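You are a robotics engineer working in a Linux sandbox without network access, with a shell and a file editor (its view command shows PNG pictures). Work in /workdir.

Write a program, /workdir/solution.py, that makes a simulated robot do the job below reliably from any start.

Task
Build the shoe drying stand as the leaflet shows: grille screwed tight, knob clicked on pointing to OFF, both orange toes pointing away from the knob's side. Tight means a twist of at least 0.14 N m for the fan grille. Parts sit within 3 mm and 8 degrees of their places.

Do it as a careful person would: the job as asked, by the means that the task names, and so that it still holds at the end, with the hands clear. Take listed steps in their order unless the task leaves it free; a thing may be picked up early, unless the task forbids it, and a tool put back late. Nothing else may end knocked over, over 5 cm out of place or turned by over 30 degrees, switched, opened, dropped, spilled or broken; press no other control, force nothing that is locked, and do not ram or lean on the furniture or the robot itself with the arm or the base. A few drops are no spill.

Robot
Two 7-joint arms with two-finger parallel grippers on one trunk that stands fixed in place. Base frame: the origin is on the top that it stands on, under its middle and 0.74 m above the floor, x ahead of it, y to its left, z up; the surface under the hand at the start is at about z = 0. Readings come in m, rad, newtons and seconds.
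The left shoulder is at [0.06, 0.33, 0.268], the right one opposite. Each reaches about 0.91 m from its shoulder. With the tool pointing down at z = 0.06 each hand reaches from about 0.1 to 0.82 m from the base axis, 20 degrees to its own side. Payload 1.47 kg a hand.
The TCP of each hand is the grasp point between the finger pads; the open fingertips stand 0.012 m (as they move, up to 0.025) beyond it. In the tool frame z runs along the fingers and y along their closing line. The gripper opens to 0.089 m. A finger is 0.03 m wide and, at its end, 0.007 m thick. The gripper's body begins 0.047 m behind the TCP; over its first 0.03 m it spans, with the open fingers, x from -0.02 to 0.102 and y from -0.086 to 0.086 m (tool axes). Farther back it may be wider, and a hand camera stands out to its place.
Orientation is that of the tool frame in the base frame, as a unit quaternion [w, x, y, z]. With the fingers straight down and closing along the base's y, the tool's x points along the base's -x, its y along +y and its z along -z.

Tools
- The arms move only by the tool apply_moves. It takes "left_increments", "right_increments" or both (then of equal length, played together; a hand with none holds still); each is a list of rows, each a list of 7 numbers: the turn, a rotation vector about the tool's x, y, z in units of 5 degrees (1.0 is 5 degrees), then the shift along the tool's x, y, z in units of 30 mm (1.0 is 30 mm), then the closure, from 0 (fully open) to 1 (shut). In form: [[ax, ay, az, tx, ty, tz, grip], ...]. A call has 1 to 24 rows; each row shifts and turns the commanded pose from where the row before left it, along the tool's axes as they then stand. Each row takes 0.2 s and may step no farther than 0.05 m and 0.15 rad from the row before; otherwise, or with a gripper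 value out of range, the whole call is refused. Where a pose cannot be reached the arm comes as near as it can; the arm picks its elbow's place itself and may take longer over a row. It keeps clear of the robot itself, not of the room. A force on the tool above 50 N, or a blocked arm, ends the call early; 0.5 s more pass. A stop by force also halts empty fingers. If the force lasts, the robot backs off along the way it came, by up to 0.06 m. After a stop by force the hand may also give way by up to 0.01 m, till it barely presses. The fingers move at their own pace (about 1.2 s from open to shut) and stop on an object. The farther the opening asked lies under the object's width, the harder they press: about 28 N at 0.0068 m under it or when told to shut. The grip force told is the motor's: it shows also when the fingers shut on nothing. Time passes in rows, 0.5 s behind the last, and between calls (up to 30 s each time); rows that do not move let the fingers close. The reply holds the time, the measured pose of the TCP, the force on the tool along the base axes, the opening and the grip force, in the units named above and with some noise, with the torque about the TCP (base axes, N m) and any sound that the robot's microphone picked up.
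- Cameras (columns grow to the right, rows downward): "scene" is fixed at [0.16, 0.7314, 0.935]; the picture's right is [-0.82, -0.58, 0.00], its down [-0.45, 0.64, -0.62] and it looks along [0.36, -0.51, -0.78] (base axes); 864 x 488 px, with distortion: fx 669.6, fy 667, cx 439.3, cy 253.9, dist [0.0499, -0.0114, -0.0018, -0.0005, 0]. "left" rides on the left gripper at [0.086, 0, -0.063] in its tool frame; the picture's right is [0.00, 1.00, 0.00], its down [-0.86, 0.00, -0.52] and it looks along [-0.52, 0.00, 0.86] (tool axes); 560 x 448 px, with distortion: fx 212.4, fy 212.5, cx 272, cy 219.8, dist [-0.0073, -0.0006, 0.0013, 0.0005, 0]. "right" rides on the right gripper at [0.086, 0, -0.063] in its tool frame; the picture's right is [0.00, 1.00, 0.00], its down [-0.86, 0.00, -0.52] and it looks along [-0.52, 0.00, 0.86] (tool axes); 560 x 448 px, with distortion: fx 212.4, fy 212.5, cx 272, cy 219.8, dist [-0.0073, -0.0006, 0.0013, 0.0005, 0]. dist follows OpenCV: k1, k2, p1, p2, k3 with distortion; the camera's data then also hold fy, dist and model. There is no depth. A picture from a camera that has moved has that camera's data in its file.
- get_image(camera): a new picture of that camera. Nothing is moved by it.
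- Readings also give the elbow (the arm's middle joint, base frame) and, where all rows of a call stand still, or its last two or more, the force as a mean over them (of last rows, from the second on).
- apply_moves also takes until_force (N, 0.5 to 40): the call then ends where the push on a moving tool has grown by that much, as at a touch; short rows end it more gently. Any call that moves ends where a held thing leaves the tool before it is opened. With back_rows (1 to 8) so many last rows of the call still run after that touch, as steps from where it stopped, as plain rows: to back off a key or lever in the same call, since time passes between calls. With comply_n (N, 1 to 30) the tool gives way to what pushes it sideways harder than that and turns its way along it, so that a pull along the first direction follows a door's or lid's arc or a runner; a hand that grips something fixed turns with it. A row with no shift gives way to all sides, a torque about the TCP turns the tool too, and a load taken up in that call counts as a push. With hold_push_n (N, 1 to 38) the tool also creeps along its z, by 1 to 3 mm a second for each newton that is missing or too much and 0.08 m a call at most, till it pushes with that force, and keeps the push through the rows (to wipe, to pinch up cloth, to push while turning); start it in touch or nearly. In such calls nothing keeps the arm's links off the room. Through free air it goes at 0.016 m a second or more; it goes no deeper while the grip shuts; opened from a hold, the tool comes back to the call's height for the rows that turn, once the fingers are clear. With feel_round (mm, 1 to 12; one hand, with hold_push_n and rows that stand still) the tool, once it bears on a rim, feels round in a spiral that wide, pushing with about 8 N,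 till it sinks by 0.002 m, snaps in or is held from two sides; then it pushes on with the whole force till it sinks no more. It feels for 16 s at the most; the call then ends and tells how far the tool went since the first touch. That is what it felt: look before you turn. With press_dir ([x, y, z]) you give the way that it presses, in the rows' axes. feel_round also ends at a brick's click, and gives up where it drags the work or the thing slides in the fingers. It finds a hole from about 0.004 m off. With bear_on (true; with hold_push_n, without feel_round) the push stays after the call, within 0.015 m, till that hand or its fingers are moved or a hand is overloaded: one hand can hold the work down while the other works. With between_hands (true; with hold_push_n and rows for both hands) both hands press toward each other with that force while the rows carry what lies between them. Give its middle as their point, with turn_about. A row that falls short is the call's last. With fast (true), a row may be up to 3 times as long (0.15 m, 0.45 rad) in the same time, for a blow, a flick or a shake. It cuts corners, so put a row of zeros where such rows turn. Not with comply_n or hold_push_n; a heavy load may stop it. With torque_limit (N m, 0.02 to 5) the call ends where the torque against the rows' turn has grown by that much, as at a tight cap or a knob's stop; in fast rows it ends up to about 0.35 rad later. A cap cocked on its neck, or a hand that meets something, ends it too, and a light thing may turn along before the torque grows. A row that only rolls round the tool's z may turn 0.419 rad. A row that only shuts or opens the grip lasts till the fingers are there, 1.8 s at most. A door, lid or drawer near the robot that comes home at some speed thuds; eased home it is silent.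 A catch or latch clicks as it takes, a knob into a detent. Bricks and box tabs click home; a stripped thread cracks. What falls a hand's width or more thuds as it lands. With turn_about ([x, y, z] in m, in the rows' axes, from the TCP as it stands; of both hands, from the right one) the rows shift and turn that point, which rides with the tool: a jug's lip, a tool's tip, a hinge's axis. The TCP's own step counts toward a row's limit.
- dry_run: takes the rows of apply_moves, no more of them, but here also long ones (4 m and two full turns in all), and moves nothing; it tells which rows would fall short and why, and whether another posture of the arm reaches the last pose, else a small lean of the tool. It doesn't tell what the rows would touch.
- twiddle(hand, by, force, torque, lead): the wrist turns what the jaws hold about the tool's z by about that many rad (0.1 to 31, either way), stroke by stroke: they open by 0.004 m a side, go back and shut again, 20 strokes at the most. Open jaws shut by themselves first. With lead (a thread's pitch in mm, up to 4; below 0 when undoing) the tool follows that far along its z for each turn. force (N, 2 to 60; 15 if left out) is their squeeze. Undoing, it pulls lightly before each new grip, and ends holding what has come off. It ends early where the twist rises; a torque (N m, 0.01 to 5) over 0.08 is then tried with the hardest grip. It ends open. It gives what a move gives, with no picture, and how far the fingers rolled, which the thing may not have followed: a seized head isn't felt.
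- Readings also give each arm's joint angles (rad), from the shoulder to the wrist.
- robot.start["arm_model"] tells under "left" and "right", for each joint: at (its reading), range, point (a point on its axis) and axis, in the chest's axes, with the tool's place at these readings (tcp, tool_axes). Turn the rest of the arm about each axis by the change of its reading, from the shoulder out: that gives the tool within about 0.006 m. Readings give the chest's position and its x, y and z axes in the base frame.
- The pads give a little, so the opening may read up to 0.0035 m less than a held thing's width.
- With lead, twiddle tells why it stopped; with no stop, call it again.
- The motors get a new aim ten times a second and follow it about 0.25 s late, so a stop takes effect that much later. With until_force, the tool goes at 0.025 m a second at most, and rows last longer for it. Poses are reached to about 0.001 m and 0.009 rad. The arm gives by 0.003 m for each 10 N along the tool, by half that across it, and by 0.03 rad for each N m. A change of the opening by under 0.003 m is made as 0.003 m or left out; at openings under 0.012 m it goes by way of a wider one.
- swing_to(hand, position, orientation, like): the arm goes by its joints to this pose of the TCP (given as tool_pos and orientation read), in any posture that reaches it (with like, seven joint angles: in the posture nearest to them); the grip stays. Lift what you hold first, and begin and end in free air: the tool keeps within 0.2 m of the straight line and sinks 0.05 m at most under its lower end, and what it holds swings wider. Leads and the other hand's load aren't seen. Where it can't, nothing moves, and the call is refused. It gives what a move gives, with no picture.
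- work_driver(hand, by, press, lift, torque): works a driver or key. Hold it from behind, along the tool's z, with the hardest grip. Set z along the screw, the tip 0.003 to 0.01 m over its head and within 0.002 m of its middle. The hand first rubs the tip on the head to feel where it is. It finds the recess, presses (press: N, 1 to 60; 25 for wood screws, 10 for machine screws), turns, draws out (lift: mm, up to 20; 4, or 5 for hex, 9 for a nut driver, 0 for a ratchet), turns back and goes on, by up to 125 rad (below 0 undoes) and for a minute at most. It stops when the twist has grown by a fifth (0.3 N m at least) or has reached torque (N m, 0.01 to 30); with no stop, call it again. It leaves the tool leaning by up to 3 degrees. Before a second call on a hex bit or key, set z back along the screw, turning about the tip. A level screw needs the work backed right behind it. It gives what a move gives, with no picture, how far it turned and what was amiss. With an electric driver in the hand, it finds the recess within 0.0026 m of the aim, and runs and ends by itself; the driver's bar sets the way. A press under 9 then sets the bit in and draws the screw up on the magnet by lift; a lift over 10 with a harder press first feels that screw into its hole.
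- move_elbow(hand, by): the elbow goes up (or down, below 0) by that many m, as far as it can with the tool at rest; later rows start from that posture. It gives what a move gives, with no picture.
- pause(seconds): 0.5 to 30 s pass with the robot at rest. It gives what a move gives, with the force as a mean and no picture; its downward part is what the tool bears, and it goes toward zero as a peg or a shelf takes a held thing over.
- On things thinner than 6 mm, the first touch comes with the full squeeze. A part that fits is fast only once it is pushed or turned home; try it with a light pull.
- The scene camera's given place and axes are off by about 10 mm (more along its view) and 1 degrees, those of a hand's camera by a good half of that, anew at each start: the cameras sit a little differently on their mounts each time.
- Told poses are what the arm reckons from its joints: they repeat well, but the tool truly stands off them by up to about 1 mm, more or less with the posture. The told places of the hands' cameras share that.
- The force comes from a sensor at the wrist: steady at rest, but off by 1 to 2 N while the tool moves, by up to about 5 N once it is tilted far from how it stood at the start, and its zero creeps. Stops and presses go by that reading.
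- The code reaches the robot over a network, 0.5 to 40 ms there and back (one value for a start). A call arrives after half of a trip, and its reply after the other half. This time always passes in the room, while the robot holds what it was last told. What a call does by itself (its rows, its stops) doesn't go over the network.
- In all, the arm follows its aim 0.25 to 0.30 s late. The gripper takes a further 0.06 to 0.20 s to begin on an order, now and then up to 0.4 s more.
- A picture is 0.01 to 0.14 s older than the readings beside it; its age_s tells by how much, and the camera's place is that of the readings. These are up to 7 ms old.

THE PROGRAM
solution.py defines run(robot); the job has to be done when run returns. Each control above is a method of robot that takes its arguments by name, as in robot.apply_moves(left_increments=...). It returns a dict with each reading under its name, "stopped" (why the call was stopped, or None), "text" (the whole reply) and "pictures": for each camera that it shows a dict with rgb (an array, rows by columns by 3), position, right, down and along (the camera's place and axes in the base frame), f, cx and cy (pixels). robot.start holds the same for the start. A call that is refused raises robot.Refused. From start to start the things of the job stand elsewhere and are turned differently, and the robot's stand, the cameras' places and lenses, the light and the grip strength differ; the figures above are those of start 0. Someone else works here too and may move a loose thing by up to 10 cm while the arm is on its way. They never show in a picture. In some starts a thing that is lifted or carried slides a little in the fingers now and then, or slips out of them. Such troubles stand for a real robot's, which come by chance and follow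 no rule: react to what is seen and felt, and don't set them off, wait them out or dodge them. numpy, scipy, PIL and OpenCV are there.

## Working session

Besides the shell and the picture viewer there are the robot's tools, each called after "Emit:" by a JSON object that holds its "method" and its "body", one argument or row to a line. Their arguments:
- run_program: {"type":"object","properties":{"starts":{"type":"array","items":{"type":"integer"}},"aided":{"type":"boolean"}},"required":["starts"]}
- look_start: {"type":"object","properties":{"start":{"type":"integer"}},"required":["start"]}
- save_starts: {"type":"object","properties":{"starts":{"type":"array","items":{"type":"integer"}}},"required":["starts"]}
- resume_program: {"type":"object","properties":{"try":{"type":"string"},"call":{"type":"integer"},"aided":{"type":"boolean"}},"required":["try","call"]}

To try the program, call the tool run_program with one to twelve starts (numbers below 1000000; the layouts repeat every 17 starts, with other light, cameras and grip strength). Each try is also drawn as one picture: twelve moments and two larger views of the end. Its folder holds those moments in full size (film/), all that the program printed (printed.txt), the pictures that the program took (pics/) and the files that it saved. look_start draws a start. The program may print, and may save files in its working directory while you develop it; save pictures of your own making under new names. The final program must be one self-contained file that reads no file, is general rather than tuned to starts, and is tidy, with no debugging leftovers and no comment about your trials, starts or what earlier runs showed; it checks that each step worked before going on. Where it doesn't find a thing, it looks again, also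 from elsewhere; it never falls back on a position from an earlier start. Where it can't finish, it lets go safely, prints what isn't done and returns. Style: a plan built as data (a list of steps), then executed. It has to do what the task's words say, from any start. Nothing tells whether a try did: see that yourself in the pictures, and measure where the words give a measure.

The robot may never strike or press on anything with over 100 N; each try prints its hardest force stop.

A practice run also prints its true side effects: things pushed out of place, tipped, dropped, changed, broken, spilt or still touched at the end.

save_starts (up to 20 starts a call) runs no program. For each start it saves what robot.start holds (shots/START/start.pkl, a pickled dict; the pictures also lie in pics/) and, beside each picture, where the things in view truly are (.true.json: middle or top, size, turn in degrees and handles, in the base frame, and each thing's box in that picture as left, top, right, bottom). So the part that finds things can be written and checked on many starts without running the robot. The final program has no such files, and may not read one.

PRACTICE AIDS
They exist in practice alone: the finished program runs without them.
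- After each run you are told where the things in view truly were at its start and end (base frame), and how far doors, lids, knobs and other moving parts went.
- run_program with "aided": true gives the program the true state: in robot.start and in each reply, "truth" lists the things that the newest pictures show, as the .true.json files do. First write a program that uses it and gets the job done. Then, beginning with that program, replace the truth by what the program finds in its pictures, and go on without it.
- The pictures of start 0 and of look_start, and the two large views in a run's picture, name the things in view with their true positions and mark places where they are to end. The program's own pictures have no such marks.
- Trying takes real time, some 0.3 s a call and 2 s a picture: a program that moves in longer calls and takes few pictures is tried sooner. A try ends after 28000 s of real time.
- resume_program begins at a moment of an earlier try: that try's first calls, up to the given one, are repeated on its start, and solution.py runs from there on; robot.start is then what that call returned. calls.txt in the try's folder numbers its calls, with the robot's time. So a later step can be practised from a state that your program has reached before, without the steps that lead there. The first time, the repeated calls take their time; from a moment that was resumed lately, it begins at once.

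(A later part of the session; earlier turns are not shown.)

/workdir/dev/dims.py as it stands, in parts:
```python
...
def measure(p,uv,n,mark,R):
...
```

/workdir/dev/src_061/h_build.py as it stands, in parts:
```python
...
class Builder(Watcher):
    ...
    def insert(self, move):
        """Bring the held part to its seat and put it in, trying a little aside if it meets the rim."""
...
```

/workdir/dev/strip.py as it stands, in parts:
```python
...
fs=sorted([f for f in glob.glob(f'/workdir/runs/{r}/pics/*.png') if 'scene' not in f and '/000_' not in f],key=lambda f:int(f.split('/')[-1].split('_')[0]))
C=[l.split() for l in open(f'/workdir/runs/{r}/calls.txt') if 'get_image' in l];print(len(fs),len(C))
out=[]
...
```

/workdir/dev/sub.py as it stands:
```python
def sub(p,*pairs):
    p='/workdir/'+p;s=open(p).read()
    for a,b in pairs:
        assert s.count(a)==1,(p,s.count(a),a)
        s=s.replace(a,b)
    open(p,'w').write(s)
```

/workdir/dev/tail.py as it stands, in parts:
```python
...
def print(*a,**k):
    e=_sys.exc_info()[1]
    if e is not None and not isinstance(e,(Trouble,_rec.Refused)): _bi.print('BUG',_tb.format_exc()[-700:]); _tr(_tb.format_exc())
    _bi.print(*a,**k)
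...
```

Emit:
{"method": "run_program", "body": {
  "starts": [75,76,77,78,79,80]
}}

```text
start 75: the program ran to its end; ended at 803 s after 512 calls; force stops 0; side effects: none; picture: runs/061_start75/film.png
truly, at the start (base frame, m): drying stand base middle [0.455, -0.272, 0.039], turned 118.0 degrees; long air duct middle [0.383, 0.067, 0.048], turned 146.0 degrees; long air duct middle [0.275, -0.424, 0.048], turned 133.0 degrees; long air duct middle [0.712, 0.194, 0.048], turned -57.0 degrees; long air duct middle [0.149, -0.22, 0.048], turned 171.0 degrees; short air duct middle [0.614, 0.122, 0.036], turned -82.0 degrees; shoe nozzle middle [0.587, -0.107, 0.029], turned -144.0 degrees; glove paddle middle [0.398, -0.005, 0.04], turned -117.0 degrees; short air duct middle [0.238, -0.305, 0.036], turned 139.0 degrees; shoe nozzle middle [0.198, -0.116, 0.029], turned -123.0 degrees; glove paddle middle [0.268, -0.064, 0.04], turned 28.0 degrees; fan wheel middle [0.633, 0.041, 0.017], turned 13.0 degrees; odor filter middle [0.5, 0.052, 0.023], turned 42.0 degrees; fan grille middle [0.292, 0.101, 0.011], turned 132.0 degrees; timer knob middle [0.168, -0.389, 0.009], turned 2.0 degrees
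truly, at the end (base frame, m): drying stand base middle [0.454, -0.272, 0.039], turned 119.0 degrees; long air duct middle [0.427, -0.138, 0.1], turned 118.0 degrees; long air duct middle [0.551, -0.366, 0.1], turned -151.0 degrees; long air duct middle [0.384, -0.239, 0.1], turned -61.0 degrees; long air duct middle [0.443, -0.348, 0.1], turned 118.0 degrees; short air duct middle [0.384, -0.238, 0.168], turned -151.0 degrees; shoe nozzle middle [0.43, -0.354, 0.216], turned 118.0 degrees; glove paddle middle [0.427, -0.138, 0.172], turned -62.0 degrees; short air duct middle [0.443, -0.347, 0.168], turned -62.0 degrees; shoe nozzle middle [0.372, -0.245, 0.216], turned 119.0 degrees; glove paddle middle [0.551, -0.366, 0.172], turned 119.0 degrees; fan wheel middle [0.482, -0.256, 0.069], turned -4.0 degrees; odor filter middle [0.521, -0.318, 0.075], turned 118.0 degrees; fan grille middle [0.483, -0.256, 0.082], turned 119.0 degrees; timer knob middle [0.461, -0.189, 0.061], turned 122.0 degrees
The stand is built.

start 76: the program ran to its end; ended at 984 s after 607 calls; force stops 0; side effects: none; picture: runs/061_start76/film.png
truly, at the start (base frame, m): drying stand base middle [0.647, 0.006, 0.039], turned -91.0 degrees; long air duct middle [0.422, 0.136, 0.048], turned -129.0 degrees; long air duct middle [0.719, -0.23, 0.048], turned -179.0 degrees; long air duct middle [0.828, -0.001, 0.048], turned 100.0 degrees; long air duct middle [0.659, -0.283, 0.048], turned 93.0 degrees; short air duct middle [0.703, 0.365, 0.036], turned -42.0 degrees; shoe nozzle middle [0.571, 0.237, 0.029], turned -37.0 degrees; glove paddle middle [0.762, 0.211, 0.04], turned 86.0 degrees; short air duct middle [0.524, -0.296, 0.036], turned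 175.0 degrees; shoe nozzle middle [0.776, -0.366, 0.029], turned -132.0 degrees; glove paddle middle [0.497, -0.055, 0.04], turned -75.0 degrees; fan wheel middle [0.352, 0.121, 0.017], turned -24.0 degrees; odor filter middle [0.446, -0.139, 0.023], turned -131.0 degrees; fan grille middle [0.474, 0.05, 0.011], turned 61.0 degrees; timer knob middle [0.613, -0.223, 0.009], turned 142.0 degrees
truly, at the end (base frame, m): drying stand base middle [0.589, 0.009, 0.039], turned -89.0 degrees; long air duct middle [0.546, 0.138, 0.1], turned -89.0 degrees; long air duct middle [0.636, -0.053, 0.1], turned -179.0 degrees; long air duct middle [0.633, 0.072, 0.1], turned -89.0 degrees; long air duct middle [0.551, -0.122, 0.1], turned 91.0 degrees; short air duct middle [0.633, 0.072, 0.168], turned 1.0 degrees; shoe nozzle middle [0.648, 0.073, 0.216], turned -88.0 degrees; glove paddle middle [0.55, -0.122, 0.172], turned -88.0 degrees; short air duct middle [0.636, -0.052, 0.168], turned -179.0 degrees; shoe nozzle middle [0.65, -0.052, 0.216], turned -89.0 degrees; glove paddle middle [0.546, 0.138, 0.172], turned -89.0 degrees; fan wheel middle [0.556, 0.008, 0.069], turned -175.0 degrees; odor filter middle [0.551, 0.08, 0.075], turned -89.0 degrees; fan grille middle [0.557, 0.008, 0.082], turned 65.0 degrees; timer knob middle [0.545, -0.062, 0.061], turned -88.0 degrees
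Trouble at 'set the knob on its shaft': the knob is not where it was
The stand is built.

start 77: the program ran to its end; ended at 862 s after 526 calls; force stops 0; side effects: none; picture: runs/061_start77/film.png
truly, at the start (base frame, m): drying stand base middle [0.541, -0.04, 0.039], turned -88.0 degrees; long air duct middle [0.386, -0.067, 0.048], turned 64.0 degrees; long air duct middle [0.681, -0.157, 0.048], turned 25.0 degrees; long air duct middle [0.524, 0.359, 0.048], turned -80.0 degrees; long air duct middle [0.516, -0.452, 0.048], turned 28.0 degrees; short air duct middle [0.348, 0.142, 0.036], turned -9.0 degrees; shoe nozzle middle [0.649, 0.181, 0.029], turned -84.0 degrees; glove paddle middle [0.544, 0.199, 0.04], turned -125.0 degrees; short air duct middle [0.465, -0.3, 0.036], turned 12.0 degrees; shoe nozzle middle [0.694, -0.316, 0.029], turned -69.0 degrees; glove paddle middle [0.433, -0.437, 0.04], turned -31.0 degrees; fan wheel middle [0.4, 0.067, 0.017], turned 13.0 degrees; odor filter middle [0.429, -0.221, 0.023], turned 6.0 degrees; fan grille middle [0.709, -0.024, 0.011], turned 65.0 degrees; timer knob middle [0.346, -0.147, 0.009], turned -126.0 degrees
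truly, at the end (base frame, m): drying stand base middle [0.541, -0.04, 0.039], turned -88.0 degrees; long air duct middle [0.504, -0.171, 0.1], turned 2.0 degrees; long air duct middle [0.585, 0.023, 0.1], turned 2.0 degrees; long air duct middle [0.497, 0.089, 0.1], turned -88.0 degrees; long air duct middle [0.589, -0.101, 0.1], turned 2.0 degrees; short air duct middle [0.585, 0.024, 0.168], turned 91.0 degrees; shoe nozzle middle [0.599, 0.024, 0.216], turned -89.0 degrees; glove paddle middle [0.504, -0.171, 0.172], turned 92.0 degrees; short air duct middle [0.588, -0.101, 0.168], turned 1.0 degrees; shoe nozzle middle [0.602, -0.101, 0.216], turned -89.0 degrees; glove paddle middle [0.497, 0.088, 0.172], turned 92.0 degrees; fan wheel middle [0.509, -0.041, 0.069], turned 15.0 degrees; odor filter middle [0.503, 0.031, 0.076], turned -88.0 degrees; fan grille middle [0.509, -0.041, 0.082], turned 109.0 degrees; timer knob middle [0.498, -0.111, 0.061], turned -87.0 degrees
Trouble at 'lay out the parts that are hard to get at': the grille is not where it was
Trouble at 'put the long ducts on the base': the right arm stopped in row 7 (right hand): the held thing left the tool
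The stand is built.

start 78: the program ran to its end; ended at 983 s after 576 calls; force stops 0; side effects: none; picture: runs/061_start78/film.png
truly, at the start (base frame, m): drying stand base middle [0.636, 0.043, 0.039], turned -94.0 degrees; long air duct middle [0.552, 0.365, 0.048], turned 17.0 degrees; long air duct middle [0.661, -0.391, 0.048], turned -151.0 degrees; long air duct middle [0.511, 0.451, 0.048], turned 17.0 degrees; long air duct middle [0.481, -0.048, 0.048], turned -156.0 degrees; short air duct middle [0.436, 0.312, 0.036], turned -69.0 degrees; shoe nozzle middle [0.707, 0.392, 0.029], turned 123.0 degrees; glove paddle middle [0.574, 0.25, 0.04], turned -158.0 degrees; short air duct middle [0.546, -0.195, 0.036], turned 100.0 degrees; shoe nozzle middle [0.465, -0.307, 0.029], turned 127.0 degrees; glove paddle middle [0.413, -0.174, 0.04], turned 30.0 degrees; fan wheel middle [0.388, 0.122, 0.017], turned -151.0 degrees; odor filter middle [0.78, -0.082, 0.023], turned 110.0 degrees; fan grille middle [0.399, -0.021, 0.011], turned 142.0 degrees; timer knob middle [0.695, -0.266, 0.009], turned 35.0 degrees
truly, at the end (base frame, m): drying stand base middle [0.586, 0.035, 0.039], turned -93.0 degrees; long air duct middle [0.635, 0.095, 0.1], turned -3.0 degrees; long air duct middle [0.629, -0.029, 0.1], turned 177.0 degrees; long air duct middle [0.553, 0.167, 0.1], turned -3.0 degrees; long air duct middle [0.539, -0.093, 0.1], turned 177.0 degrees; short air duct middle [0.635, 0.095, 0.168], turned -93.0 degrees; shoe nozzle middle [0.649, 0.094, 0.216], turned -93.0 degrees; glove paddle middle [0.552, 0.167, 0.172], turned 87.0 degrees; short air duct middle [0.629, -0.03, 0.168], turned 177.0 degrees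; shoe nozzle middle [0.643, -0.031, 0.216], turned -93.0 degrees; glove paddle middle [0.538, -0.093, 0.172], turned 87.0 degrees; fan wheel middle [0.554, 0.037, 0.069], turned -136.0 degrees; odor filter middle [0.554, 0.108, 0.076], turned -93.0 degrees; fan grille middle [0.554, 0.037, 0.082], turned 62.0 degrees; timer knob middle [0.537, -0.032, 0.061], turned -96.0 degrees
Trouble at 'put the paddles on the front long ducts': the left arm stopped in row 4 (left hand): the held thing left the tool
The stand is built.

start 79: the program ran to its end; ended at 968 s after 606 calls; force stops 0; side effects: none; picture: runs/061_start79/film.png
truly, at the start (base frame, m): drying stand base middle [0.752, -0.074, 0.039], turned -2.0 degrees; long air duct middle [0.533, 0.141, 0.048], turned -39.0 degrees; long air duct middle [0.788, -0.252, 0.048], turned 156.0 degrees; long air duct middle [0.458, 0.142, 0.048], turned -54.0 degrees; long air duct middle [0.315, -0.299, 0.048], turned -63.0 degrees; short air duct middle [0.344, 0.168, 0.036], turned 113.0 degrees; shoe nozzle middle [0.583, 0.067, 0.029], turned 65.0 degrees; glove paddle middle [0.499, 0.314, 0.04], turned 83.0 degrees; short air duct middle [0.718, -0.232, 0.036], turned 26.0 degrees; shoe nozzle middle [0.348, -0.028, 0.029], turned 35.0 degrees; glove paddle middle [0.624, -0.352, 0.04], turned 35.0 degrees; fan wheel middle [0.59, 0.258, 0.017], turned -67.0 degrees; odor filter middle [0.313, -0.157, 0.023], turned -173.0 degrees; fan grille middle [0.45, -0.047, 0.011], turned -23.0 degrees; timer knob middle [0.618, -0.233, 0.009], turned 124.0 degrees; leaflet middle [0.795, 0.339, 0.133], turned -90.0 degrees
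truly, at the end (base frame, m): drying stand base middle [0.565, -0.103, 0.039], turned -9.0 degrees; long air duct middle [0.511, -0.048, 0.1], turned -9.0 degrees; long air duct middle [0.633, -0.068, 0.1], turned 171.0 degrees; long air duct middle [0.429, -0.122, 0.1], turned -9.0 degrees; long air duct middle [0.686, -0.164, 0.1], turned -99.0 degrees; short air duct middle [0.511, -0.048, 0.168], turned 171.0 degrees; shoe nozzle middle [0.512, -0.034, 0.216], turned -9.0 degrees; glove paddle middle [0.685, -0.165, 0.172], turned -9.0 degrees; short air duct middle [0.633, -0.067, 0.168], turned 81.0 degrees; shoe nozzle middle [0.635, -0.053, 0.216], turned -9.0 degrees; glove paddle middle [0.429, -0.122, 0.172], turned -9.0 degrees; fan wheel middle [0.559, -0.134, 0.069], turned -81.0 degrees; odor filter middle [0.487, -0.127, 0.075], turned 170.0 degrees; fan grille middle [0.559, -0.135, 0.082], turned -71.0 degrees; timer knob middle [0.626, -0.159, 0.061], turned -10.0 degrees
The stand is built.

start 80: the program ran to its end; ended at 1001 s after 626 calls; force stops 0; side effects: none; picture: runs/061_start80/film.png
truly, at the start (base frame, m): drying stand base middle [0.722, -0.148, 0.039], turned 179.0 degrees; long air duct middle [0.541, 0.109, 0.048], turned 99.0 degrees; long air duct middle [0.361, -0.062, 0.048], turned 72.0 degrees; long air duct middle [0.638, 0.206, 0.048], turned 24.0 degrees; long air duct middle [0.78, -0.309, 0.048], turned -94.0 degrees; short air duct middle [0.283, 0.082, 0.036], turned -40.0 degrees; shoe nozzle middle [0.753, 0.378, 0.029], turned -162.0 degrees; glove paddle middle [0.633, 0.3, 0.04], turned 95.0 degrees; short air duct middle [0.489, -0.188, 0.036], turned -55.0 degrees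; shoe nozzle middle [0.459, -0.338, 0.029], turned -122.0 degrees; glove paddle middle [0.271, -0.184, 0.04], turned -96.0 degrees; fan wheel middle [0.479, 0.101, 0.017], turned 81.0 degrees; odor filter middle [0.396, -0.207, 0.023], turned 78.0 degrees; fan grille middle [0.549, 0.01, 0.011], turned 102.0 degrees; timer knob middle [0.46, -0.069, 0.009], turned 110.0 degrees
truly, at the end (base frame, m): drying stand base middle [0.57, -0.2, 0.039], turned -175.0 degrees; long air duct middle [0.636, -0.241, 0.1], turned 94.0 degrees; long air duct middle [0.512, -0.252, 0.1], turned 5.0 degrees; long air duct middle [0.696, -0.15, 0.1], turned -85.0 degrees; long air duct middle [0.437, -0.171, 0.1], turned -85.0 degrees; short air duct middle [0.636, -0.241, 0.168], turned -85.0 degrees; shoe nozzle middle [0.513, -0.266, 0.216], turned -175.0 degrees; glove paddle middle [0.696, -0.149, 0.172], turned -175.0 degrees; short air duct middle [0.512, -0.251, 0.168], turned 5.0 degrees; shoe nozzle middle [0.637, -0.255, 0.216], turned -176.0 degrees; glove paddle middle [0.437, -0.171, 0.172], turned -176.0 degrees; fan wheel middle [0.567, -0.169, 0.069], turned -45.0 degrees; odor filter middle [0.64, -0.158, 0.076], turned -175.0 degrees; fan grille middle [0.568, -0.168, 0.082], turned 71.0 degrees; timer knob middle [0.497, -0.161, 0.061], turned -174.0 degrees
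Trouble at 'lay out the parts that are hard to get at': the nozzle is not where it was
The stand is built.
```

```bash
cd /workdir && ls runs/061_start75 runs/061_start75/film; ls dev/*.py | tr '\n' ' ' | cut -c1-1200
```

```text
runs/061_start75:
calls.txt
film
film.png
pics
printed.txt
solution.py

runs/061_start75/film:
00_0s.png
01_26s.png
02_52s.png
03_106s.png
04_135s.png
05_174s.png
06_219s.png
07_310s.png
08_387s.png
09_533s.png
10_659s.png
11_803s.png
dev/ba.py dev/calib2.py dev/calib_check.py dev/calls.py dev/crook.py dev/data.py dev/dims.py dev/doubt.py dev/ex_base.py dev/ex_survey.py dev/final_028.py dev/final_033.py dev/final_039.py dev/final_050.py dev/final_061.py dev/inject.py dev/joints.py dev/jstat.py dev/layouts.py dev/lib.py dev/lint.py dev/mkroom.py dev/models.py dev/mont.py dev/off.py dev/offs.py dev/offs2.py dev/plan_sim.py dev/probe.py dev/probe2.py dev/putback.py dev/replay.py dev/restage_sim.py dev/showfit.py dev/sing.py dev/stats.py dev/strip.py dev/sub.py dev/t.py dev/t10.py dev/t11.py dev/t12.py dev/t13.py dev/t14.py dev/t15.py dev/t16.py dev/t17.py dev/t18.py dev/t19.py dev/t2.py dev/t20.py dev/t21.py dev/t22.py dev/t23.py dev/t24.py dev/t25.py dev/t26.py dev/t27.py dev/t28.py dev/t29.py dev/t3.py dev/t30.py dev/t31.py dev/t32.py dev/t33.py dev/t34.py dev/t35.py dev/t36.py dev/t37.py dev/t38.py dev/t39.py dev/t4.py dev/t40.py dev/t41.py dev/t42.py dev/t43.py dev/t44.py dev/t45.py dev/t46.py dev/t47.py dev/t5.py dev/t6.py dev/t7.py dev/t8.py dev/t9.py dev/t_base3.py dev/t_base4.py dev/t_below.py dev/t_cal.py dev/t_cls.py dev/t_col.py dev/t_duct.py dev/t_duct2.py dev/t_duct3.py dev/t_find.py dev/t_held.py dev/
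```

View /workdir/runs/061_start77/film.png

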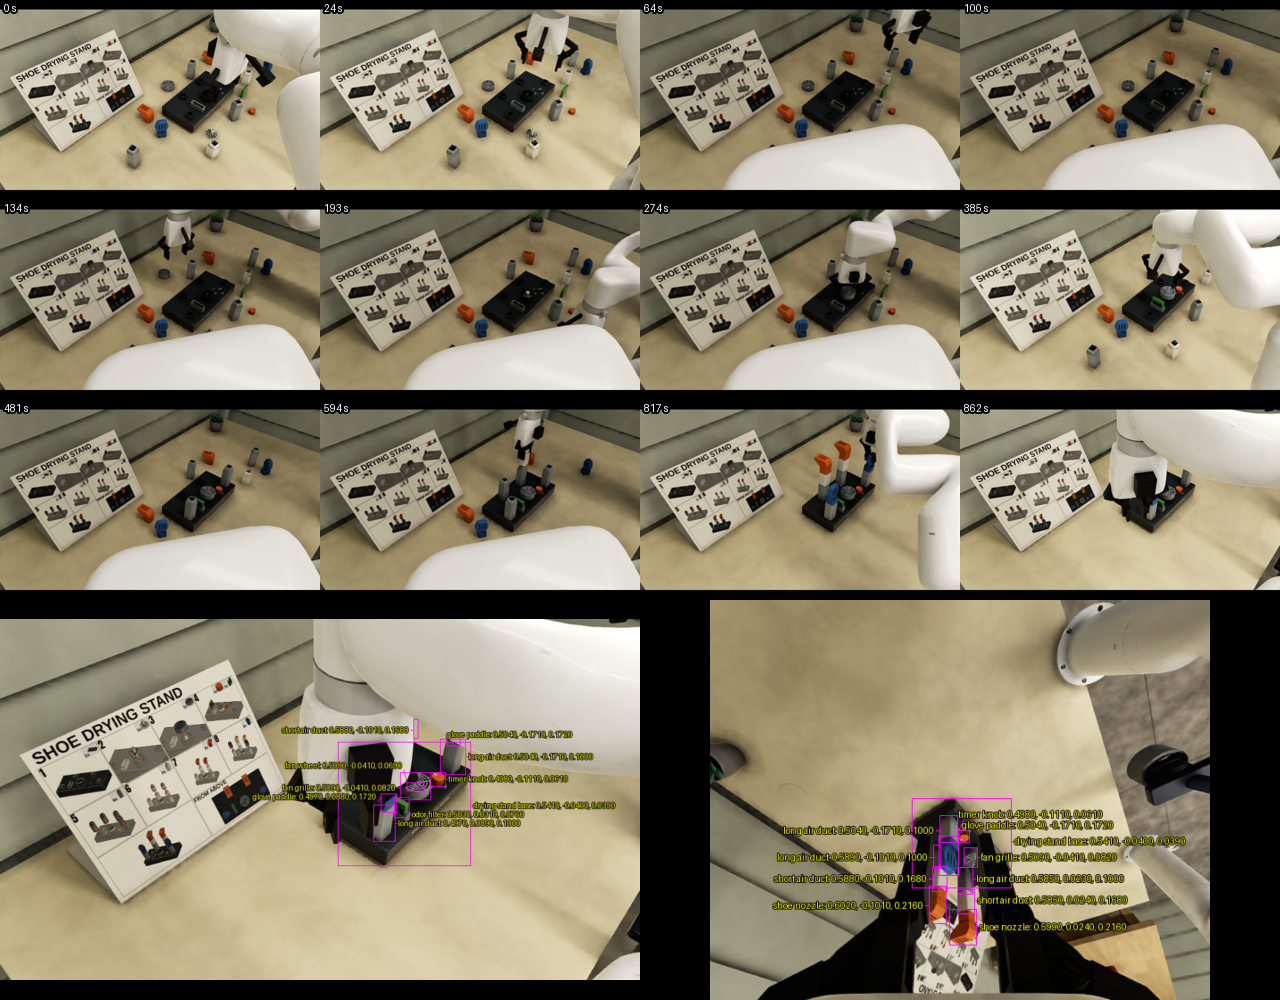

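```bash
cd /workdir && cat > dev/measure.py <<'E'
import sys,numpy as np
R,F=[(-62,46),(62,46)],[(-130,-40),(130,-40)]
K=dict(L=(R+F,100,90),S=(R,168,90),N=([(x,y+14.2) for x,y in R],216,360),P=(F,172,180),W=([(0,-32)],69,0),F=([(-72,-36)],75,180),G=([(0,-32)],82,0),K=([(70,-45)],61,360))
for line in sys.stdin:
    n,rest=line.split(':');v=np.array([[float(x) for x in r.split()] for r in rest.split(',')]);b=v[0];a=np.radians(b[3]);M=np.array([[np.cos(a),np.sin(a)],[-np.sin(a),np.cos(a)]]);E=[];used=set()
    for k,p in zip('LLLLSNPSNPWFGK',v[1:],strict=True):
        seats,z,per=K[k];d=np.linalg.norm(M@(p[:2]-b[:2])-np.array(seats),axis=1);used.add((k,d.argmin()))
        E.append((np.hypot(d.min(),p[2]-z),abs((p[3]-b[3]+per/2)%per-per/2) if per else 0))
    print(n,'seats',len(used),'worst %.1f mm %.0f deg'%tuple(np.max(E,0)))
E
python dev/measure.py <<'E'
75:454 -272 39 119,427 -138 100 118,551 -366 100 -151,384 -239 100 -61,443 -348 100 118,384 -238 168 -151,430 -354 216 118,427 -138 172 -62,443 -347 168 -62,372 -245 216 119,551 -366 172 119,482 -256 69 -4,521 -318 75 118,483 -256 82 119,461 -189 61 122
76:589 9 39 -89,546 138 100 -89,636 -53 100 -179,633 72 100 -89,551 -122 100 91,633 72 168 1,648 73 216 -88,550 -122 172 -88,636 -52 168 -179,650 -52 216 -89,546 138 172 -89,556 8 69 0,551 80 75 -89,557 8 82 65,545 -62 61 -88
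77:541 -40 39 -88,504 -171 100 2,585 23 100 2,497 89 100 -88,589 -101 100 2,585 24 168 91,599 24 216 -89,504 -171 172 92,588 -101 168 1,602 -101 216 -89,497 88 172 92,509 -41 69 15,503 31 76 -88,509 -41 82 109,498 -111 61 -87
78:586 35 39 -93,635 95 100 -3,629 -29 100 177,553 167 100 -3,539 -93 100 177,635 95 168 -93,649 94 216 -93,552 167 172 87,629 -30 168 177,643 -31 216 -93,538 -93 172 87,554 37 69 0,554 108 76 -93,554 37 82 62,537 -32 61 -96
79:565 -103 39 -9,511 -48 100 -9,633 -68 100 171,429 -122 100 -9,686 -164 100 -99,511 -48 168 171,512 -34 216 -9,685 -165 172 -9,633 -67 168 81,635 -53 216 -9,429 -122 172 -9,559 -134 69 0,487 -127 75 170,559 -135 82 -71,626 -159 61 -10
80:570 -200 39 -175,636 -241 100 94,512 -252 100 5,696 -150 100 -85,437 -171 100 -85,636 -241 168 -85,513 -266 216 -175,696 -149 172 -175,512 -251 168 5,637 -255 216 -176,437 -171 172 -176,567 -169 69 0,640 -158 76 -175,568 -168 82 71,497 -161 61 -174
E
```

```text
75 seats 14 worst 2.1 mm 3 deg
76 seats 14 worst 1.3 mm 1 deg
77 seats 14 worst 1.7 mm 1 deg
78 seats 14 worst 1.3 mm 3 deg
79 seats 14 worst 3.0 mm 1 deg
80 seats 14 worst 1.7 mm 1 deg
```

Emit:
{"method": "run_program", "body": {
  "starts": [81,82,83,84,85,86]
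}}

```text
start 81: the program ran to its end; ended at 1230 s after 733 calls; force stops 0; side effects: none; picture: runs/062_start81/film.png
truly, at the start (base frame, m): drying stand base middle [0.683, -0.03, 0.039], turned -92.0 degrees; long air duct middle [0.853, 0.047, 0.048], turned -122.0 degrees; long air duct middle [0.847, -0.116, 0.048], turned -86.0 degrees; long air duct middle [0.584, 0.355, 0.048], turned 66.0 degrees; long air duct middle [0.844, -0.195, 0.048], turned 136.0 degrees; short air duct middle [0.523, 0.075, 0.036], turned 23.0 degrees; shoe nozzle middle [0.735, 0.375, 0.029], turned -170.0 degrees; glove paddle middle [0.717, 0.229, 0.04], turned -79.0 degrees; short air duct middle [0.918, -0.173, 0.036], turned -106.0 degrees; shoe nozzle middle [0.703, -0.36, 0.029], turned 170.0 degrees; glove paddle middle [0.623, -0.488, 0.04], turned -117.0 degrees; fan wheel middle [0.637, 0.275, 0.017], turned -61.0 degrees; odor filter middle [0.702, -0.262, 0.023], turned 106.0 degrees; fan grille middle [0.542, -0.008, 0.011], turned 160.0 degrees; timer knob middle [0.571, -0.253, 0.009], turned -57.0 degrees
truly, at the end (base frame, m): drying stand base middle [0.579, -0.002, 0.039], turned -96.0 degrees; long air duct middle [0.525, -0.127, 0.1], turned 84.0 degrees; long air duct middle [0.631, 0.055, 0.1], turned 84.0 degrees; long air duct middle [0.552, 0.131, 0.1], turned 84.0 degrees; long air duct middle [0.618, -0.068, 0.1], turned 84.0 degrees; short air duct middle [0.618, -0.068, 0.168], turned -6.0 degrees; shoe nozzle middle [0.644, 0.054, 0.216], turned -96.0 degrees; glove paddle middle [0.552, 0.131, 0.172], turned -96.0 degrees; short air duct middle [0.63, 0.056, 0.168], turned -96.0 degrees; shoe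 nozzle middle [0.632, -0.07, 0.216], turned -96.0 degrees; glove paddle middle [0.524, -0.127, 0.172], turned -96.0 degrees; fan wheel middle [0.547, 0.002, 0.069], turned -27.0 degrees; odor filter middle [0.55, 0.073, 0.075], turned 84.0 degrees; fan grille middle [0.547, 0.001, 0.082], turned 70.0 degrees; timer knob middle [0.526, -0.067, 0.061], turned -95.0 degrees
Trouble at 'put the long ducts on the base': the left arm stopped in row 3 (left hand): the held thing left the tool
The stand is built.

start 82: the program ran to its end; ended at 1092 s after 648 calls; force stops 0; side effects: none; picture: runs/062_start82/film.png
truly, at the start (base frame, m): drying stand base middle [0.693, -0.014, 0.039], turned -89.0 degrees; long air duct middle [0.664, 0.238, 0.048], turned 53.0 degrees; long air duct middle [0.57, -0.436, 0.048], turned 42.0 degrees; long air duct middle [0.716, 0.327, 0.048], turned 65.0 degrees; long air duct middle [0.695, -0.226, 0.048], turned 139.0 degrees; short air duct middle [0.558, 0.354, 0.036], turned -49.0 degrees; shoe nozzle middle [0.552, -0.154, 0.029], turned -165.0 degrees; glove paddle middle [0.518, 0.18, 0.04], turned 152.0 degrees; short air duct middle [0.496, -0.348, 0.036], turned 59.0 degrees; shoe nozzle middle [0.835, -0.051, 0.029], turned -29.0 degrees; glove paddle middle [0.479, -0.222, 0.04], turned 69.0 degrees; fan wheel middle [0.543, 0.285, 0.017], turned 87.0 degrees; odor filter middle [0.578, 0.19, 0.023], turned -17.0 degrees; fan grille middle [0.476, 0.073, 0.011], turned -20.0 degrees; timer knob middle [0.568, 0.041, 0.009], turned 121.0 degrees
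truly, at the end (base frame, m): drying stand base middle [0.577, -0.032, 0.039], turned -90.0 degrees; long air duct middle [0.536, 0.098, 0.1], turned 90.0 degrees; long air duct middle [0.536, -0.162, 0.1], turned 90.0 degrees; long air duct middle [0.622, 0.03, 0.1], turned 0.0 degrees; long air duct middle [0.622, -0.094, 0.1], turned 180.0 degrees; short air duct middle [0.622, 0.031, 0.168], turned -90.0 degrees; shoe nozzle middle [0.636, -0.094, 0.216], turned -90.0 degrees; glove paddle middle [0.536, -0.162, 0.172], turned -90.0 degrees; short air duct middle [0.622, -0.094, 0.168], turned 90.0 degrees; shoe nozzle middle [0.636, 0.031, 0.216], turned -89.0 degrees; glove paddle middle [0.536, 0.099, 0.172], turned 91.0 degrees; odor filter middle [0.541, 0.04, 0.075], turned -90.0 degrees; fan grille middle [0.545, -0.032, 0.082], turned 30.0 degrees; timer knob middle [0.532, -0.102, 0.061], turned -88.0 degrees
Trouble at 'have the base within reach': the nozzle is not where it was
The stand is built.

start 83: the program ran to its end; ended at 856 s after 535 calls; force stops 0; side effects: none; picture: runs/062_start83/film.png
truly, at the start (base frame, m): drying stand base middle [0.631, -0.01, 0.039], turned -9.0 degrees; long air duct middle [0.555, 0.38, 0.048], turned -7.0 degrees; long air duct middle [0.295, -0.01, 0.048], turned -55.0 degrees; long air duct middle [0.44, 0.375, 0.048], turned -81.0 degrees; long air duct middle [0.569, -0.162, 0.048], turned 133.0 degrees; short air duct middle [0.414, 0.095, 0.036], turned -172.0 degrees; shoe nozzle middle [0.379, 0.289, 0.029], turned -147.0 degrees; glove paddle middle [0.231, 0.062, 0.04], turned -85.0 degrees; short air duct middle [0.777, -0.161, 0.036], turned 143.0 degrees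; shoe nozzle middle [0.341, -0.34, 0.029], turned 85.0 degrees; glove paddle middle [0.337, -0.105, 0.04], turned -173.0 degrees; fan wheel middle [0.396, 0.191, 0.017], turned 1.0 degrees; odor filter middle [0.682, -0.184, 0.023], turned 55.0 degrees; fan grille middle [0.523, 0.191, 0.011], turned -68.0 degrees; timer knob middle [0.418, -0.037, 0.009], turned 130.0 degrees
truly, at the end (base frame, m): drying stand base middle [0.55, -0.02, 0.039], turned -19.0 degrees; long air duct middle [0.414, -0.016, 0.1], turned -19.0 degrees; long air duct middle [0.506, 0.043, 0.1], turned -19.0 degrees; long air duct middle [0.624, 0.003, 0.1], turned -109.0 degrees; long air duct middle [0.66, -0.1, 0.1], turned 71.0 degrees; short air duct middle [0.506, 0.043, 0.168], turned -109.0 degrees; shoe nozzle middle [0.51, 0.056, 0.216], turned -18.0 degrees; glove paddle middle [0.414, -0.015, 0.172], turned -19.0 degrees; short air duct middle [0.623, 0.003, 0.168], turned 161.0 degrees; shoe nozzle middle [0.628, 0.016, 0.216], turned -18.0 degrees; glove paddle middle [0.66, -0.1, 0.172], turned 162.0 degrees; fan wheel middle [0.54, -0.05, 0.069], turned -16.0 degrees; odor filter middle [0.471, -0.031, 0.075], turned 161.0 degrees; fan grille middle [0.54, -0.05, 0.082], turned -84.0 degrees; timer knob middle [0.602, -0.085, 0.061], turned -21.0 degrees
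The stand is built.

start 84: the program ran to its end; ended at 1126 s after 693 calls; force stops 0; side effects: none; picture: runs/062_start84/film.png
truly, at the start (base frame, m): drying stand base middle [0.695, 0.06, 0.039], turned -90.0 degrees; long air duct middle [0.549, 0.146, 0.048], turned -49.0 degrees; long air duct middle [0.555, -0.22, 0.048], turned 64.0 degrees; long air duct middle [0.67, 0.303, 0.048], turned 46.0 degrees; long air duct middle [0.893, -0.075, 0.048], turned -24.0 degrees; short air duct middle [0.602, 0.441, 0.036], turned 3.0 degrees; shoe nozzle middle [0.672, 0.451, 0.029], turned 29.0 degrees; glove paddle middle [0.769, 0.348, 0.04], turned 0.0 degrees; short air duct middle [0.746, -0.229, 0.036], turned 42.0 degrees; shoe nozzle middle [0.614, -0.331, 0.029], turned 135.0 degrees; glove paddle middle [0.872, -0.185, 0.04], turned 104.0 degrees; fan wheel middle [0.406, 0.14, 0.017], turned -95.0 degrees; odor filter middle [0.789, 0.273, 0.023], turned -122.0 degrees; fan grille middle [0.556, -0.142, 0.011], turned 70.0 degrees; timer knob middle [0.572, 0.046, 0.009], turned 58.0 degrees
truly, at the end (base frame, m): drying stand base middle [0.579, 0.097, 0.039], turned -90.0 degrees; long air duct middle [0.625, 0.159, 0.1], turned 0.0 degrees; long air duct middle [0.539, -0.033, 0.1], turned 89.0 degrees; long air duct middle [0.539, 0.227, 0.1], turned 0.0 degrees; long air duct middle [0.625, 0.035, 0.1], turned 0.0 degrees; short air duct middle [0.625, 0.158, 0.168], turned 0.0 degrees; shoe nozzle middle [0.639, 0.159, 0.216], turned -90.0 degrees; glove paddle middle [0.539, 0.228, 0.172], turned -90.0 degrees; short air duct middle [0.624, 0.034, 0.168], turned 0.0 degrees; shoe nozzle middle [0.638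, 0.034, 0.216], turned -90.0 degrees; glove paddle middle [0.538, -0.033, 0.172], turned 89.0 degrees; fan wheel middle [0.547, 0.097, 0.069], turned -51.0 degrees; odor filter middle [0.544, 0.169, 0.075], turned -90.0 degrees; fan grille middle [0.547, 0.097, 0.082], turned 77.0 degrees; timer knob middle [0.534, 0.027, 0.061], turned -89.0 degrees
Trouble at 'put the long ducts on the base': the left arm stopped in row 3 (left hand): the held thing left the tool
The stand is built.

start 85: the program ran to its end; ended at 747 s after 462 calls; force stops 0; side effects: none; picture: runs/062_start85/film.png
truly, at the start (base frame, m): drying stand base middle [0.504, 0.044, 0.039], turned -97.0 degrees; long air duct middle [0.301, 0.311, 0.048], turned 38.0 degrees; long air duct middle [0.218, -0.067, 0.048], turned 143.0 degrees; long air duct middle [0.503, 0.373, 0.048], turned -61.0 degrees; long air duct middle [0.246, -0.208, 0.048], turned 141.0 degrees; short air duct middle [0.447, 0.265, 0.036], turned 178.0 degrees; shoe nozzle middle [0.363, 0.02, 0.029], turned 158.0 degrees; glove paddle middle [0.584, 0.39, 0.04], turned -71.0 degrees; short air duct middle [0.448, -0.169, 0.036], turned -86.0 degrees; shoe nozzle middle [0.466, -0.321, 0.029], turned 21.0 degrees; glove paddle middle [0.334, -0.183, 0.04], turned -9.0 degrees; fan wheel middle [0.412, 0.41, 0.017], turned 48.0 degrees; odor filter middle [0.347, -0.09, 0.023], turned 68.0 degrees; fan grille middle [0.166, 0.112, 0.011], turned 49.0 degrees; timer knob middle [0.312, 0.119, 0.009], turned 160.0 degrees
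truly, at the end (base frame, m): drying stand base middle [0.504, 0.044, 0.039], turned -97.0 degrees; long air duct middle [0.558, 0.1, 0.1], turned -7.0 degrees; long air duct middle [0.449, -0.08, 0.1], turned 83.0 degrees; long air duct middle [0.48, 0.178, 0.1], turned -97.0 degrees; long air duct middle [0.542, -0.023, 0.1], turned 83.0 degrees; short air duct middle [0.558, 0.101, 0.168], turned 172.0 degrees; shoe nozzle middle [0.572, 0.099, 0.216], turned -98.0 degrees; glove paddle middle [0.479, 0.178, 0.172], turned -97.0 degrees; short air duct middle [0.542, -0.024, 0.168], turned -7.0 degrees; shoe nozzle middle [0.555, -0.026, 0.216], turned -97.0 degrees; glove paddle middle [0.448, -0.08, 0.172], turned 83.0 degrees; fan wheel middle [0.472, 0.048, 0.069], turned -11.0 degrees; odor filter middle [0.477, 0.12, 0.075], turned 83.0 degrees; fan grille middle [0.473, 0.048, 0.082], turned 83.0 degrees; timer knob middle [0.451, -0.02, 0.061], turned -96.0 degrees
The stand is built.

start 86: the program ran to its end; ended at 897 s after 531 calls; force stops 0; side effects: none; picture: runs/062_start86/film.png
truly, at the start (base frame, m): drying stand base middle [0.564, -0.054, 0.039], turned -91.0 degrees; long air duct middle [0.597, 0.277, 0.048], turned -13.0 degrees; long air duct middle [0.329, -0.096, 0.048], turned 147.0 degrees; long air duct middle [0.607, 0.366, 0.048], turned -63.0 degrees; long air duct middle [0.613, -0.374, 0.048], turned 39.0 degrees; short air duct middle [0.52, 0.186, 0.036], turned -15.0 degrees; shoe nozzle middle [0.383, 0.008, 0.029], turned 1.0 degrees; glove paddle middle [0.507, 0.296, 0.04], turned -89.0 degrees; short air duct middle [0.431, -0.462, 0.036], turned -151.0 degrees; shoe nozzle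 middle [0.39, -0.25, 0.029], turned -86.0 degrees; glove paddle middle [0.654, -0.284, 0.04], turned 70.0 degrees; fan wheel middle [0.756, -0.114, 0.017], turned 122.0 degrees; odor filter middle [0.621, 0.184, 0.023], turned 147.0 degrees; fan grille middle [0.406, 0.266, 0.011], turned 110.0 degrees; timer knob middle [0.501, -0.356, 0.009], turned 128.0 degrees
truly, at the end (base frame, m): drying stand base middle [0.563, -0.054, 0.039], turned -91.0 degrees; long air duct middle [0.61, 0.007, 0.1], turned -2.0 degrees; long air duct middle [0.52, -0.183, 0.1], turned 88.0 degrees; long air duct middle [0.526, 0.078, 0.1], turned -91.0 degrees; long air duct middle [0.607, -0.117, 0.1], turned -1.0 degrees; short air duct middle [0.611, 0.008, 0.168], turned -2.0 degrees; shoe nozzle middle [0.625, 0.007, 0.216], turned -92.0 degrees; glove paddle middle [0.526, 0.078, 0.172], turned -91.0 degrees; short air duct middle [0.607, -0.117, 0.168], turned -92.0 degrees; shoe nozzle middle [0.621, -0.118, 0.216], turned -92.0 degrees; glove paddle middle [0.519, -0.183, 0.172], turned 88.0 degrees; fan wheel middle [0.531, -0.053, 0.069], turned 66.0 degrees; odor filter middle [0.528, 0.019, 0.075], turned 89.0 degrees; fan grille middle [0.531, -0.053, 0.082], turned 25.0 degrees; timer knob middle [0.516, -0.123, 0.061], turned -92.0 degrees
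Trouble at 'screw the grille tight': the grille is not screwed down
The stand is built.
```

```bash
cd /workdir && python - <<'E'
import sys;sys.path.insert(0,'dev')
from sub import sub
sub('dev/measure.py',
("b=v[0];a=np","b=refine(v);a=np"),
("for line in sys.stdin:","""def refine(v):
    import itertools
    def err(b):
        a=np.radians(b[3]);M=np.array([[np.cos(a),np.sin(a)],[-np.sin(a),np.cos(a)]])
        return sum(np.linalg.norm(M@(p[:2]-b[:2])-np.array(K[k][0]),axis=1).min()**2 for k,p in zip('LLLLSNPSNPWFGK',v[1:]) if k in 'LWGK' and p[2])
    g=np.linspace(-.5,.5,11);return min((v[0]+[x,y,0,t] for x,y,t in itertools.product(g,g,g)),key=err)
for line in sys.stdin:"""),
("        seats,z,per=K[k];","        if not p[2]: continue\n        seats,z,per=K[k];"))
E
python dev/measure.py <<'E'
79:565 -103 39 -9,511 -48 100 -9,633 -68 100 171,429 -122 100 -9,686 -164 100 -99,511 -48 168 171,512 -34 216 -9,685 -165 172 -9,633 -67 168 81,635 -53 216 -9,429 -122 172 -9,559 -134 69 0,487 -127 75 170,559 -135 82 -71,626 -159 61 -10
81:579 -2 39 -96,525 -127 100 84,631 55 100 84,552 131 100 84,618 -68 100 84,618 -68 168 -6,644 54 216 -96,552 131 172 -96,630 56 168 -96,632 -70 216 -96,524 -127 172 -96,547 2 69 0,550 73 75 84,547 1 82 70,526 -67 61 -95
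82:577 -32 39 -90,536 98 100 90,536 -162 100 90,622 30 100 0,622 -94 100 180,622 31 168 -90,636 -94 216 -90,536 -162 172 -90,622 -94 168 90,636 31 216 -89,536 99 172 91,0 0 0 0,541 40 75 -90,545 -32 82 30,532 -102 61 -88
83:550 -20 39 -19,414 -16 100 -19,506 43 100 -19,624 3 100 -109,660 -100 100 71,506 43 168 -109,510 56 216 -18,414 -15 172 -19,623 3 168 161,628 16 216 -18,660 -100 172 162,540 -50 69 0,471 -31 75 161,540 -50 82 0,602 -85 61 -21
84:579 97 39 -90,625 159 100 0,539 -33 100 89,539 227 100 0,625 35 100 0,625 158 168 0,639 159 216 -90,539 228 172 -90,624 34 168 0,638 34 216 -90,538 -33 172 89,547 97 69 0,544 169 75 -90,547 97 82 0,534 27 61 -89
85:504 44 39 -97,558 100 100 -7,449 -80 100 83,480 178 100 -97,542 -23 100 83,558 101 168 172,572 99 216 -98,479 178 172 -97,542 -24 168 -7,555 -26 216 -97,448 -80 172 83,472 48 69 0,477 120 75 83,473 48 82 0,451 -20 61 -96
86:563 -54 39 -91,610 7 100 -2,520 -183 100 88,526 78 100 -91,607 -117 100 -1,611 8 168 -2,625 7 216 -92,526 78 172 -91,607 -117 168 -92,621 -118 216 -92,519 -183 172 88,531 -53 69 0,528 19 75 89,531 -53 82 25,516 -123 61 -92
E
grep -n -B4 -A5 twiddle runs/062_start86/calls.txt | tr '\n' ';' ; echo; grep -B1 twiddle runs/06[12]_*/calls.txt | tr '\n' ' ' | sed 's/runs\///g;s/\/calls.txt//g'; echo; tail -32 runs/062_start82/calls.txt | grep get_image
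```

```text
79 seats 14 worst 1.6 mm 1 deg
81 seats 14 worst 1.3 mm 1 deg
82 seats 13 worst 1.2 mm 2 deg
83 seats 14 worst 1.2 mm 2 deg
84 seats 14 worst 1.6 mm 1 deg
85 seats 14 worst 1.9 mm 1 deg
86 seats 14 worst 1.2 mm 1 deg
128-128 212.8 s apply_moves;129-129 213.1 s get_image;130-130 215.3 s apply_moves;131-131 216.8 s apply_moves;132:132 265.7 s twiddle;133:133 296.8 s twiddle;134-134 298.1 s apply_moves;135-135 299.3 s apply_moves;136-136 299.6 s get_image;137-137 301.5 s apply_moves;138-138 304.7 s swing_to;--;145-145 315.5 s apply_moves;146-146 315.7 s get_image;147-147 317.9 s apply_moves;148-148 319.4 s apply_moves;149:149 344.3 s twiddle;150-150 345.0 s apply_moves;151-151 346.2 s apply_moves;152-152 346.4 s get_image;153-153 348.0 s apply_moves;154-154 348.0 s dry_run;
061_start75-161 247.6 s apply_moves 061_start75:162 294.4 s twiddle -- 061_start76-224 369.4 s apply_moves 061_start76:225 416.2 s twiddle -- 061_start77-141 227.0 s apply_moves 061_start77:142 274.1 s twiddle -- 061_start78-183 313.3 s apply_moves 061_start78:184 362.8 s twiddle -- 061_start79-236 375.7 s apply_moves 061_start79:237 424.1 s twiddle -- 061_start80-249 401.2 s apply_moves 061_start80:250 449.6 s twiddle -- 062_start81-288 468.9 s apply_moves 062_start81:289 516.5 s twiddle -- 062_start82-262 473.7 s apply_moves 062_start82:263 521.0 s twiddle -- 062_start83-193 308.7 s apply_moves 062_start83:194 356.8 s twiddle -- 062_start84-283 455.2 s apply_moves 062_start84:284 503.2 s twiddle -- 062_start85-106 174.5 s apply_moves 062_start85:107 222.1 s twiddle -- 062_start86-131 216.8 s apply_moves 062_start86:132 265.7 s twiddle 062_start86:133 296.8 s twiddle -- 062_start86-148 319.4 s apply_moves 062_start86:149 344.3 s twiddle 
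619 1043.2 s get_image
623 1049.2 s get_image
633 1064.1 s get_image
636 1068.0 s get_image
638 1071.4 s get_image
640 1074.8 s get_image
642 1078.2 s get_image
```

```bash
cd /workdir && cat > solution.py <<'E'
def run(robot):
    print(robot.start["stopped"])
    print("\n".join(l[:420] for l in robot.start["text"].splitlines() if not l.startswith(("chest", "truth")) and "elbow" not in l and "orientation" not in l))
    robot.get_image(camera="scene")
E
```

```text
(no output)
```

Emit:
{"method": "resume_program", "body": {
  "try": "062_start86",
  "call": 132
}}

```text
start 86: the program ran to its end; ended at 266 s after 1 calls; force stops 0; side effects: sd grille is still touched; picture: runs/063_start86/film.png
truly, at the start (base frame, m): drying stand base middle [0.564, -0.054, 0.039], turned -91.0 degrees; long air duct middle [0.597, 0.277, 0.048], turned -13.0 degrees; long air duct middle [0.329, -0.096, 0.048], turned 147.0 degrees; long air duct middle [0.607, 0.366, 0.048], turned -63.0 degrees; long air duct middle [0.613, -0.374, 0.048], turned 39.0 degrees; short air duct middle [0.52, 0.186, 0.036], turned -15.0 degrees; shoe nozzle middle [0.383, 0.008, 0.029], turned 1.0 degrees; glove paddle middle [0.507, 0.296, 0.04], turned -89.0 degrees; short air duct middle [0.431, -0.462, 0.036], turned -151.0 degrees; shoe nozzle middle [0.39, -0.25, 0.029], turned -86.0 degrees; glove paddle middle [0.654, -0.284, 0.04], turned 70.0 degrees; fan wheel middle [0.756, -0.114, 0.017], turned 122.0 degrees; odor filter middle [0.621, 0.184, 0.023], turned 147.0 degrees; fan grille middle [0.406, 0.266, 0.011], turned 110.0 degrees; timer knob middle [0.501, -0.356, 0.009], turned 128.0 degrees
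truly, at the end (base frame, m): drying stand base middle [0.563, -0.054, 0.039], turned -91.0 degrees; long air duct middle [0.597, 0.277, 0.048], turned -13.0 degrees; long air duct middle [0.329, -0.096, 0.048], turned 147.0 degrees; long air duct middle [0.607, 0.366, 0.048], turned -63.0 degrees; long air duct middle [0.613, -0.374, 0.048], turned 39.0 degrees; short air duct middle [0.52, 0.186, 0.036], turned -15.0 degrees; shoe nozzle middle [0.383, 0.008, 0.029], turned 1.0 degrees; glove paddle middle [0.507, 0.296, 0.04], turned -89.0 degrees; short air duct middle [0.431, -0.462, 0.036], turned -151.0 degrees; shoe nozzle middle [0.39, -0.25, 0.029], turned -86.0 degrees; glove paddle middle [0.654, -0.284, 0.04], turned 70.0 degrees; fan wheel middle [0.531, -0.053, 0.069], turned 66.0 degrees; odor filter middle [0.621, 0.184, 0.023], turned 147.0 degrees; fan grille middle [0.531, -0.053, 0.085], turned -44.0 degrees; timer knob middle [0.501, -0.356, 0.009], turned 128.0 degrees
the arm has no room for the strokes
clock: 265.7
left_tool_pos: [0.1872, 0.6014, 0.3613]
left_ft_force: [-0.2, -0.2, -0.1]
left_torque: [0.03, -0.03, -0.01]
left_opening: 0.0722
left_grip_force: 0.0
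left_joint angles: [-1.157, -0.595, 0.017, 2.194, 0.009, 1.541, -1.276]
right_tool_pos: [0.5321, -0.053, 0.1026]
right_ft_force: [0.1, 0.2, 0.3]
right_torque: [-0.02, 0.02, -0.03]
right_opening: 0.0596
right_grip_force: 26.9
right_joint angles: [1.59, 1.353, -1.616, 1.787, 1.351, 1.569, 3.081]
fingers rolled: 4.643
strokes: 7
stopped: the arm has no room for the strokes
```

Emit:
{"method": "resume_program", "body": {
  "try": "062_start86",
  "call": 133
}}

```text
start 86: the program ran to its end; ended at 297 s after 1 calls; force stops 0; side effects: sd grille is still touched; picture: runs/064_start86/film.png
truly, at the start (base frame, m): drying stand base middle [0.564, -0.054, 0.039], turned -91.0 degrees; long air duct middle [0.597, 0.277, 0.048], turned -13.0 degrees; long air duct middle [0.329, -0.096, 0.048], turned 147.0 degrees; long air duct middle [0.607, 0.366, 0.048], turned -63.0 degrees; long air duct middle [0.613, -0.374, 0.048], turned 39.0 degrees; short air duct middle [0.52, 0.186, 0.036], turned -15.0 degrees; shoe nozzle middle [0.383, 0.008, 0.029], turned 1.0 degrees; glove paddle middle [0.507, 0.296, 0.04], turned -89.0 degrees; short air duct middle [0.431, -0.462, 0.036], turned -151.0 degrees; shoe nozzle middle [0.39, -0.25, 0.029], turned -86.0 degrees; glove paddle middle [0.654, -0.284, 0.04], turned 70.0 degrees; fan wheel middle [0.756, -0.114, 0.017], turned 122.0 degrees; odor filter middle [0.621, 0.184, 0.023], turned 147.0 degrees; fan grille middle [0.406, 0.266, 0.011], turned 110.0 degrees; timer knob middle [0.501, -0.356, 0.009], turned 128.0 degrees
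truly, at the end (base frame, m): drying stand base middle [0.563, -0.054, 0.039], turned -91.0 degrees; long air duct middle [0.597, 0.277, 0.048], turned -13.0 degrees; long air duct middle [0.329, -0.096, 0.048], turned 147.0 degrees; long air duct middle [0.607, 0.366, 0.048], turned -63.0 degrees; long air duct middle [0.613, -0.374, 0.048], turned 39.0 degrees; short air duct middle [0.52, 0.186, 0.036], turned -15.0 degrees; shoe nozzle middle [0.383, 0.008, 0.029], turned 1.0 degrees; glove paddle middle [0.507, 0.296, 0.04], turned -89.0 degrees; short air duct middle [0.431, -0.462, 0.036], turned -151.0 degrees; shoe nozzle middle [0.39, -0.25, 0.029], turned -86.0 degrees; glove paddle middle [0.654, -0.284, 0.04], turned 70.0 degrees; fan wheel middle [0.531, -0.053, 0.069], turned 66.0 degrees; odor filter middle [0.621, 0.184, 0.023], turned 147.0 degrees; fan grille middle [0.531, -0.053, 0.085], turned -44.0 degrees; timer knob middle [0.501, -0.356, 0.009], turned 128.0 degrees
the arm has no room for the strokes
clock: 296.8
left_tool_pos: [0.1872, 0.6014, 0.3613]
left_ft_force: [-0.1, -0.1, -0.2]
left_torque: [0.01, -0.01, -0.01]
left_opening: 0.0722
left_grip_force: 0.0
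left_joint angles: [-1.157, -0.595, 0.017, 2.194, 0.009, 1.541, -1.276]
right_tool_pos: [0.5322, -0.053, 0.1029]
right_ft_force: [0.4, 0.1, 0.4]
right_torque: [-0.01, 0.06, -0.03]
right_opening: 0.0596
right_grip_force: 26.7
right_joint angles: [1.59, 1.353, -1.616, 1.787, 1.351, 1.567, 3.079]
fingers rolled: 0.035
strokes: 5
stopped: the arm has no room for the strokes
```

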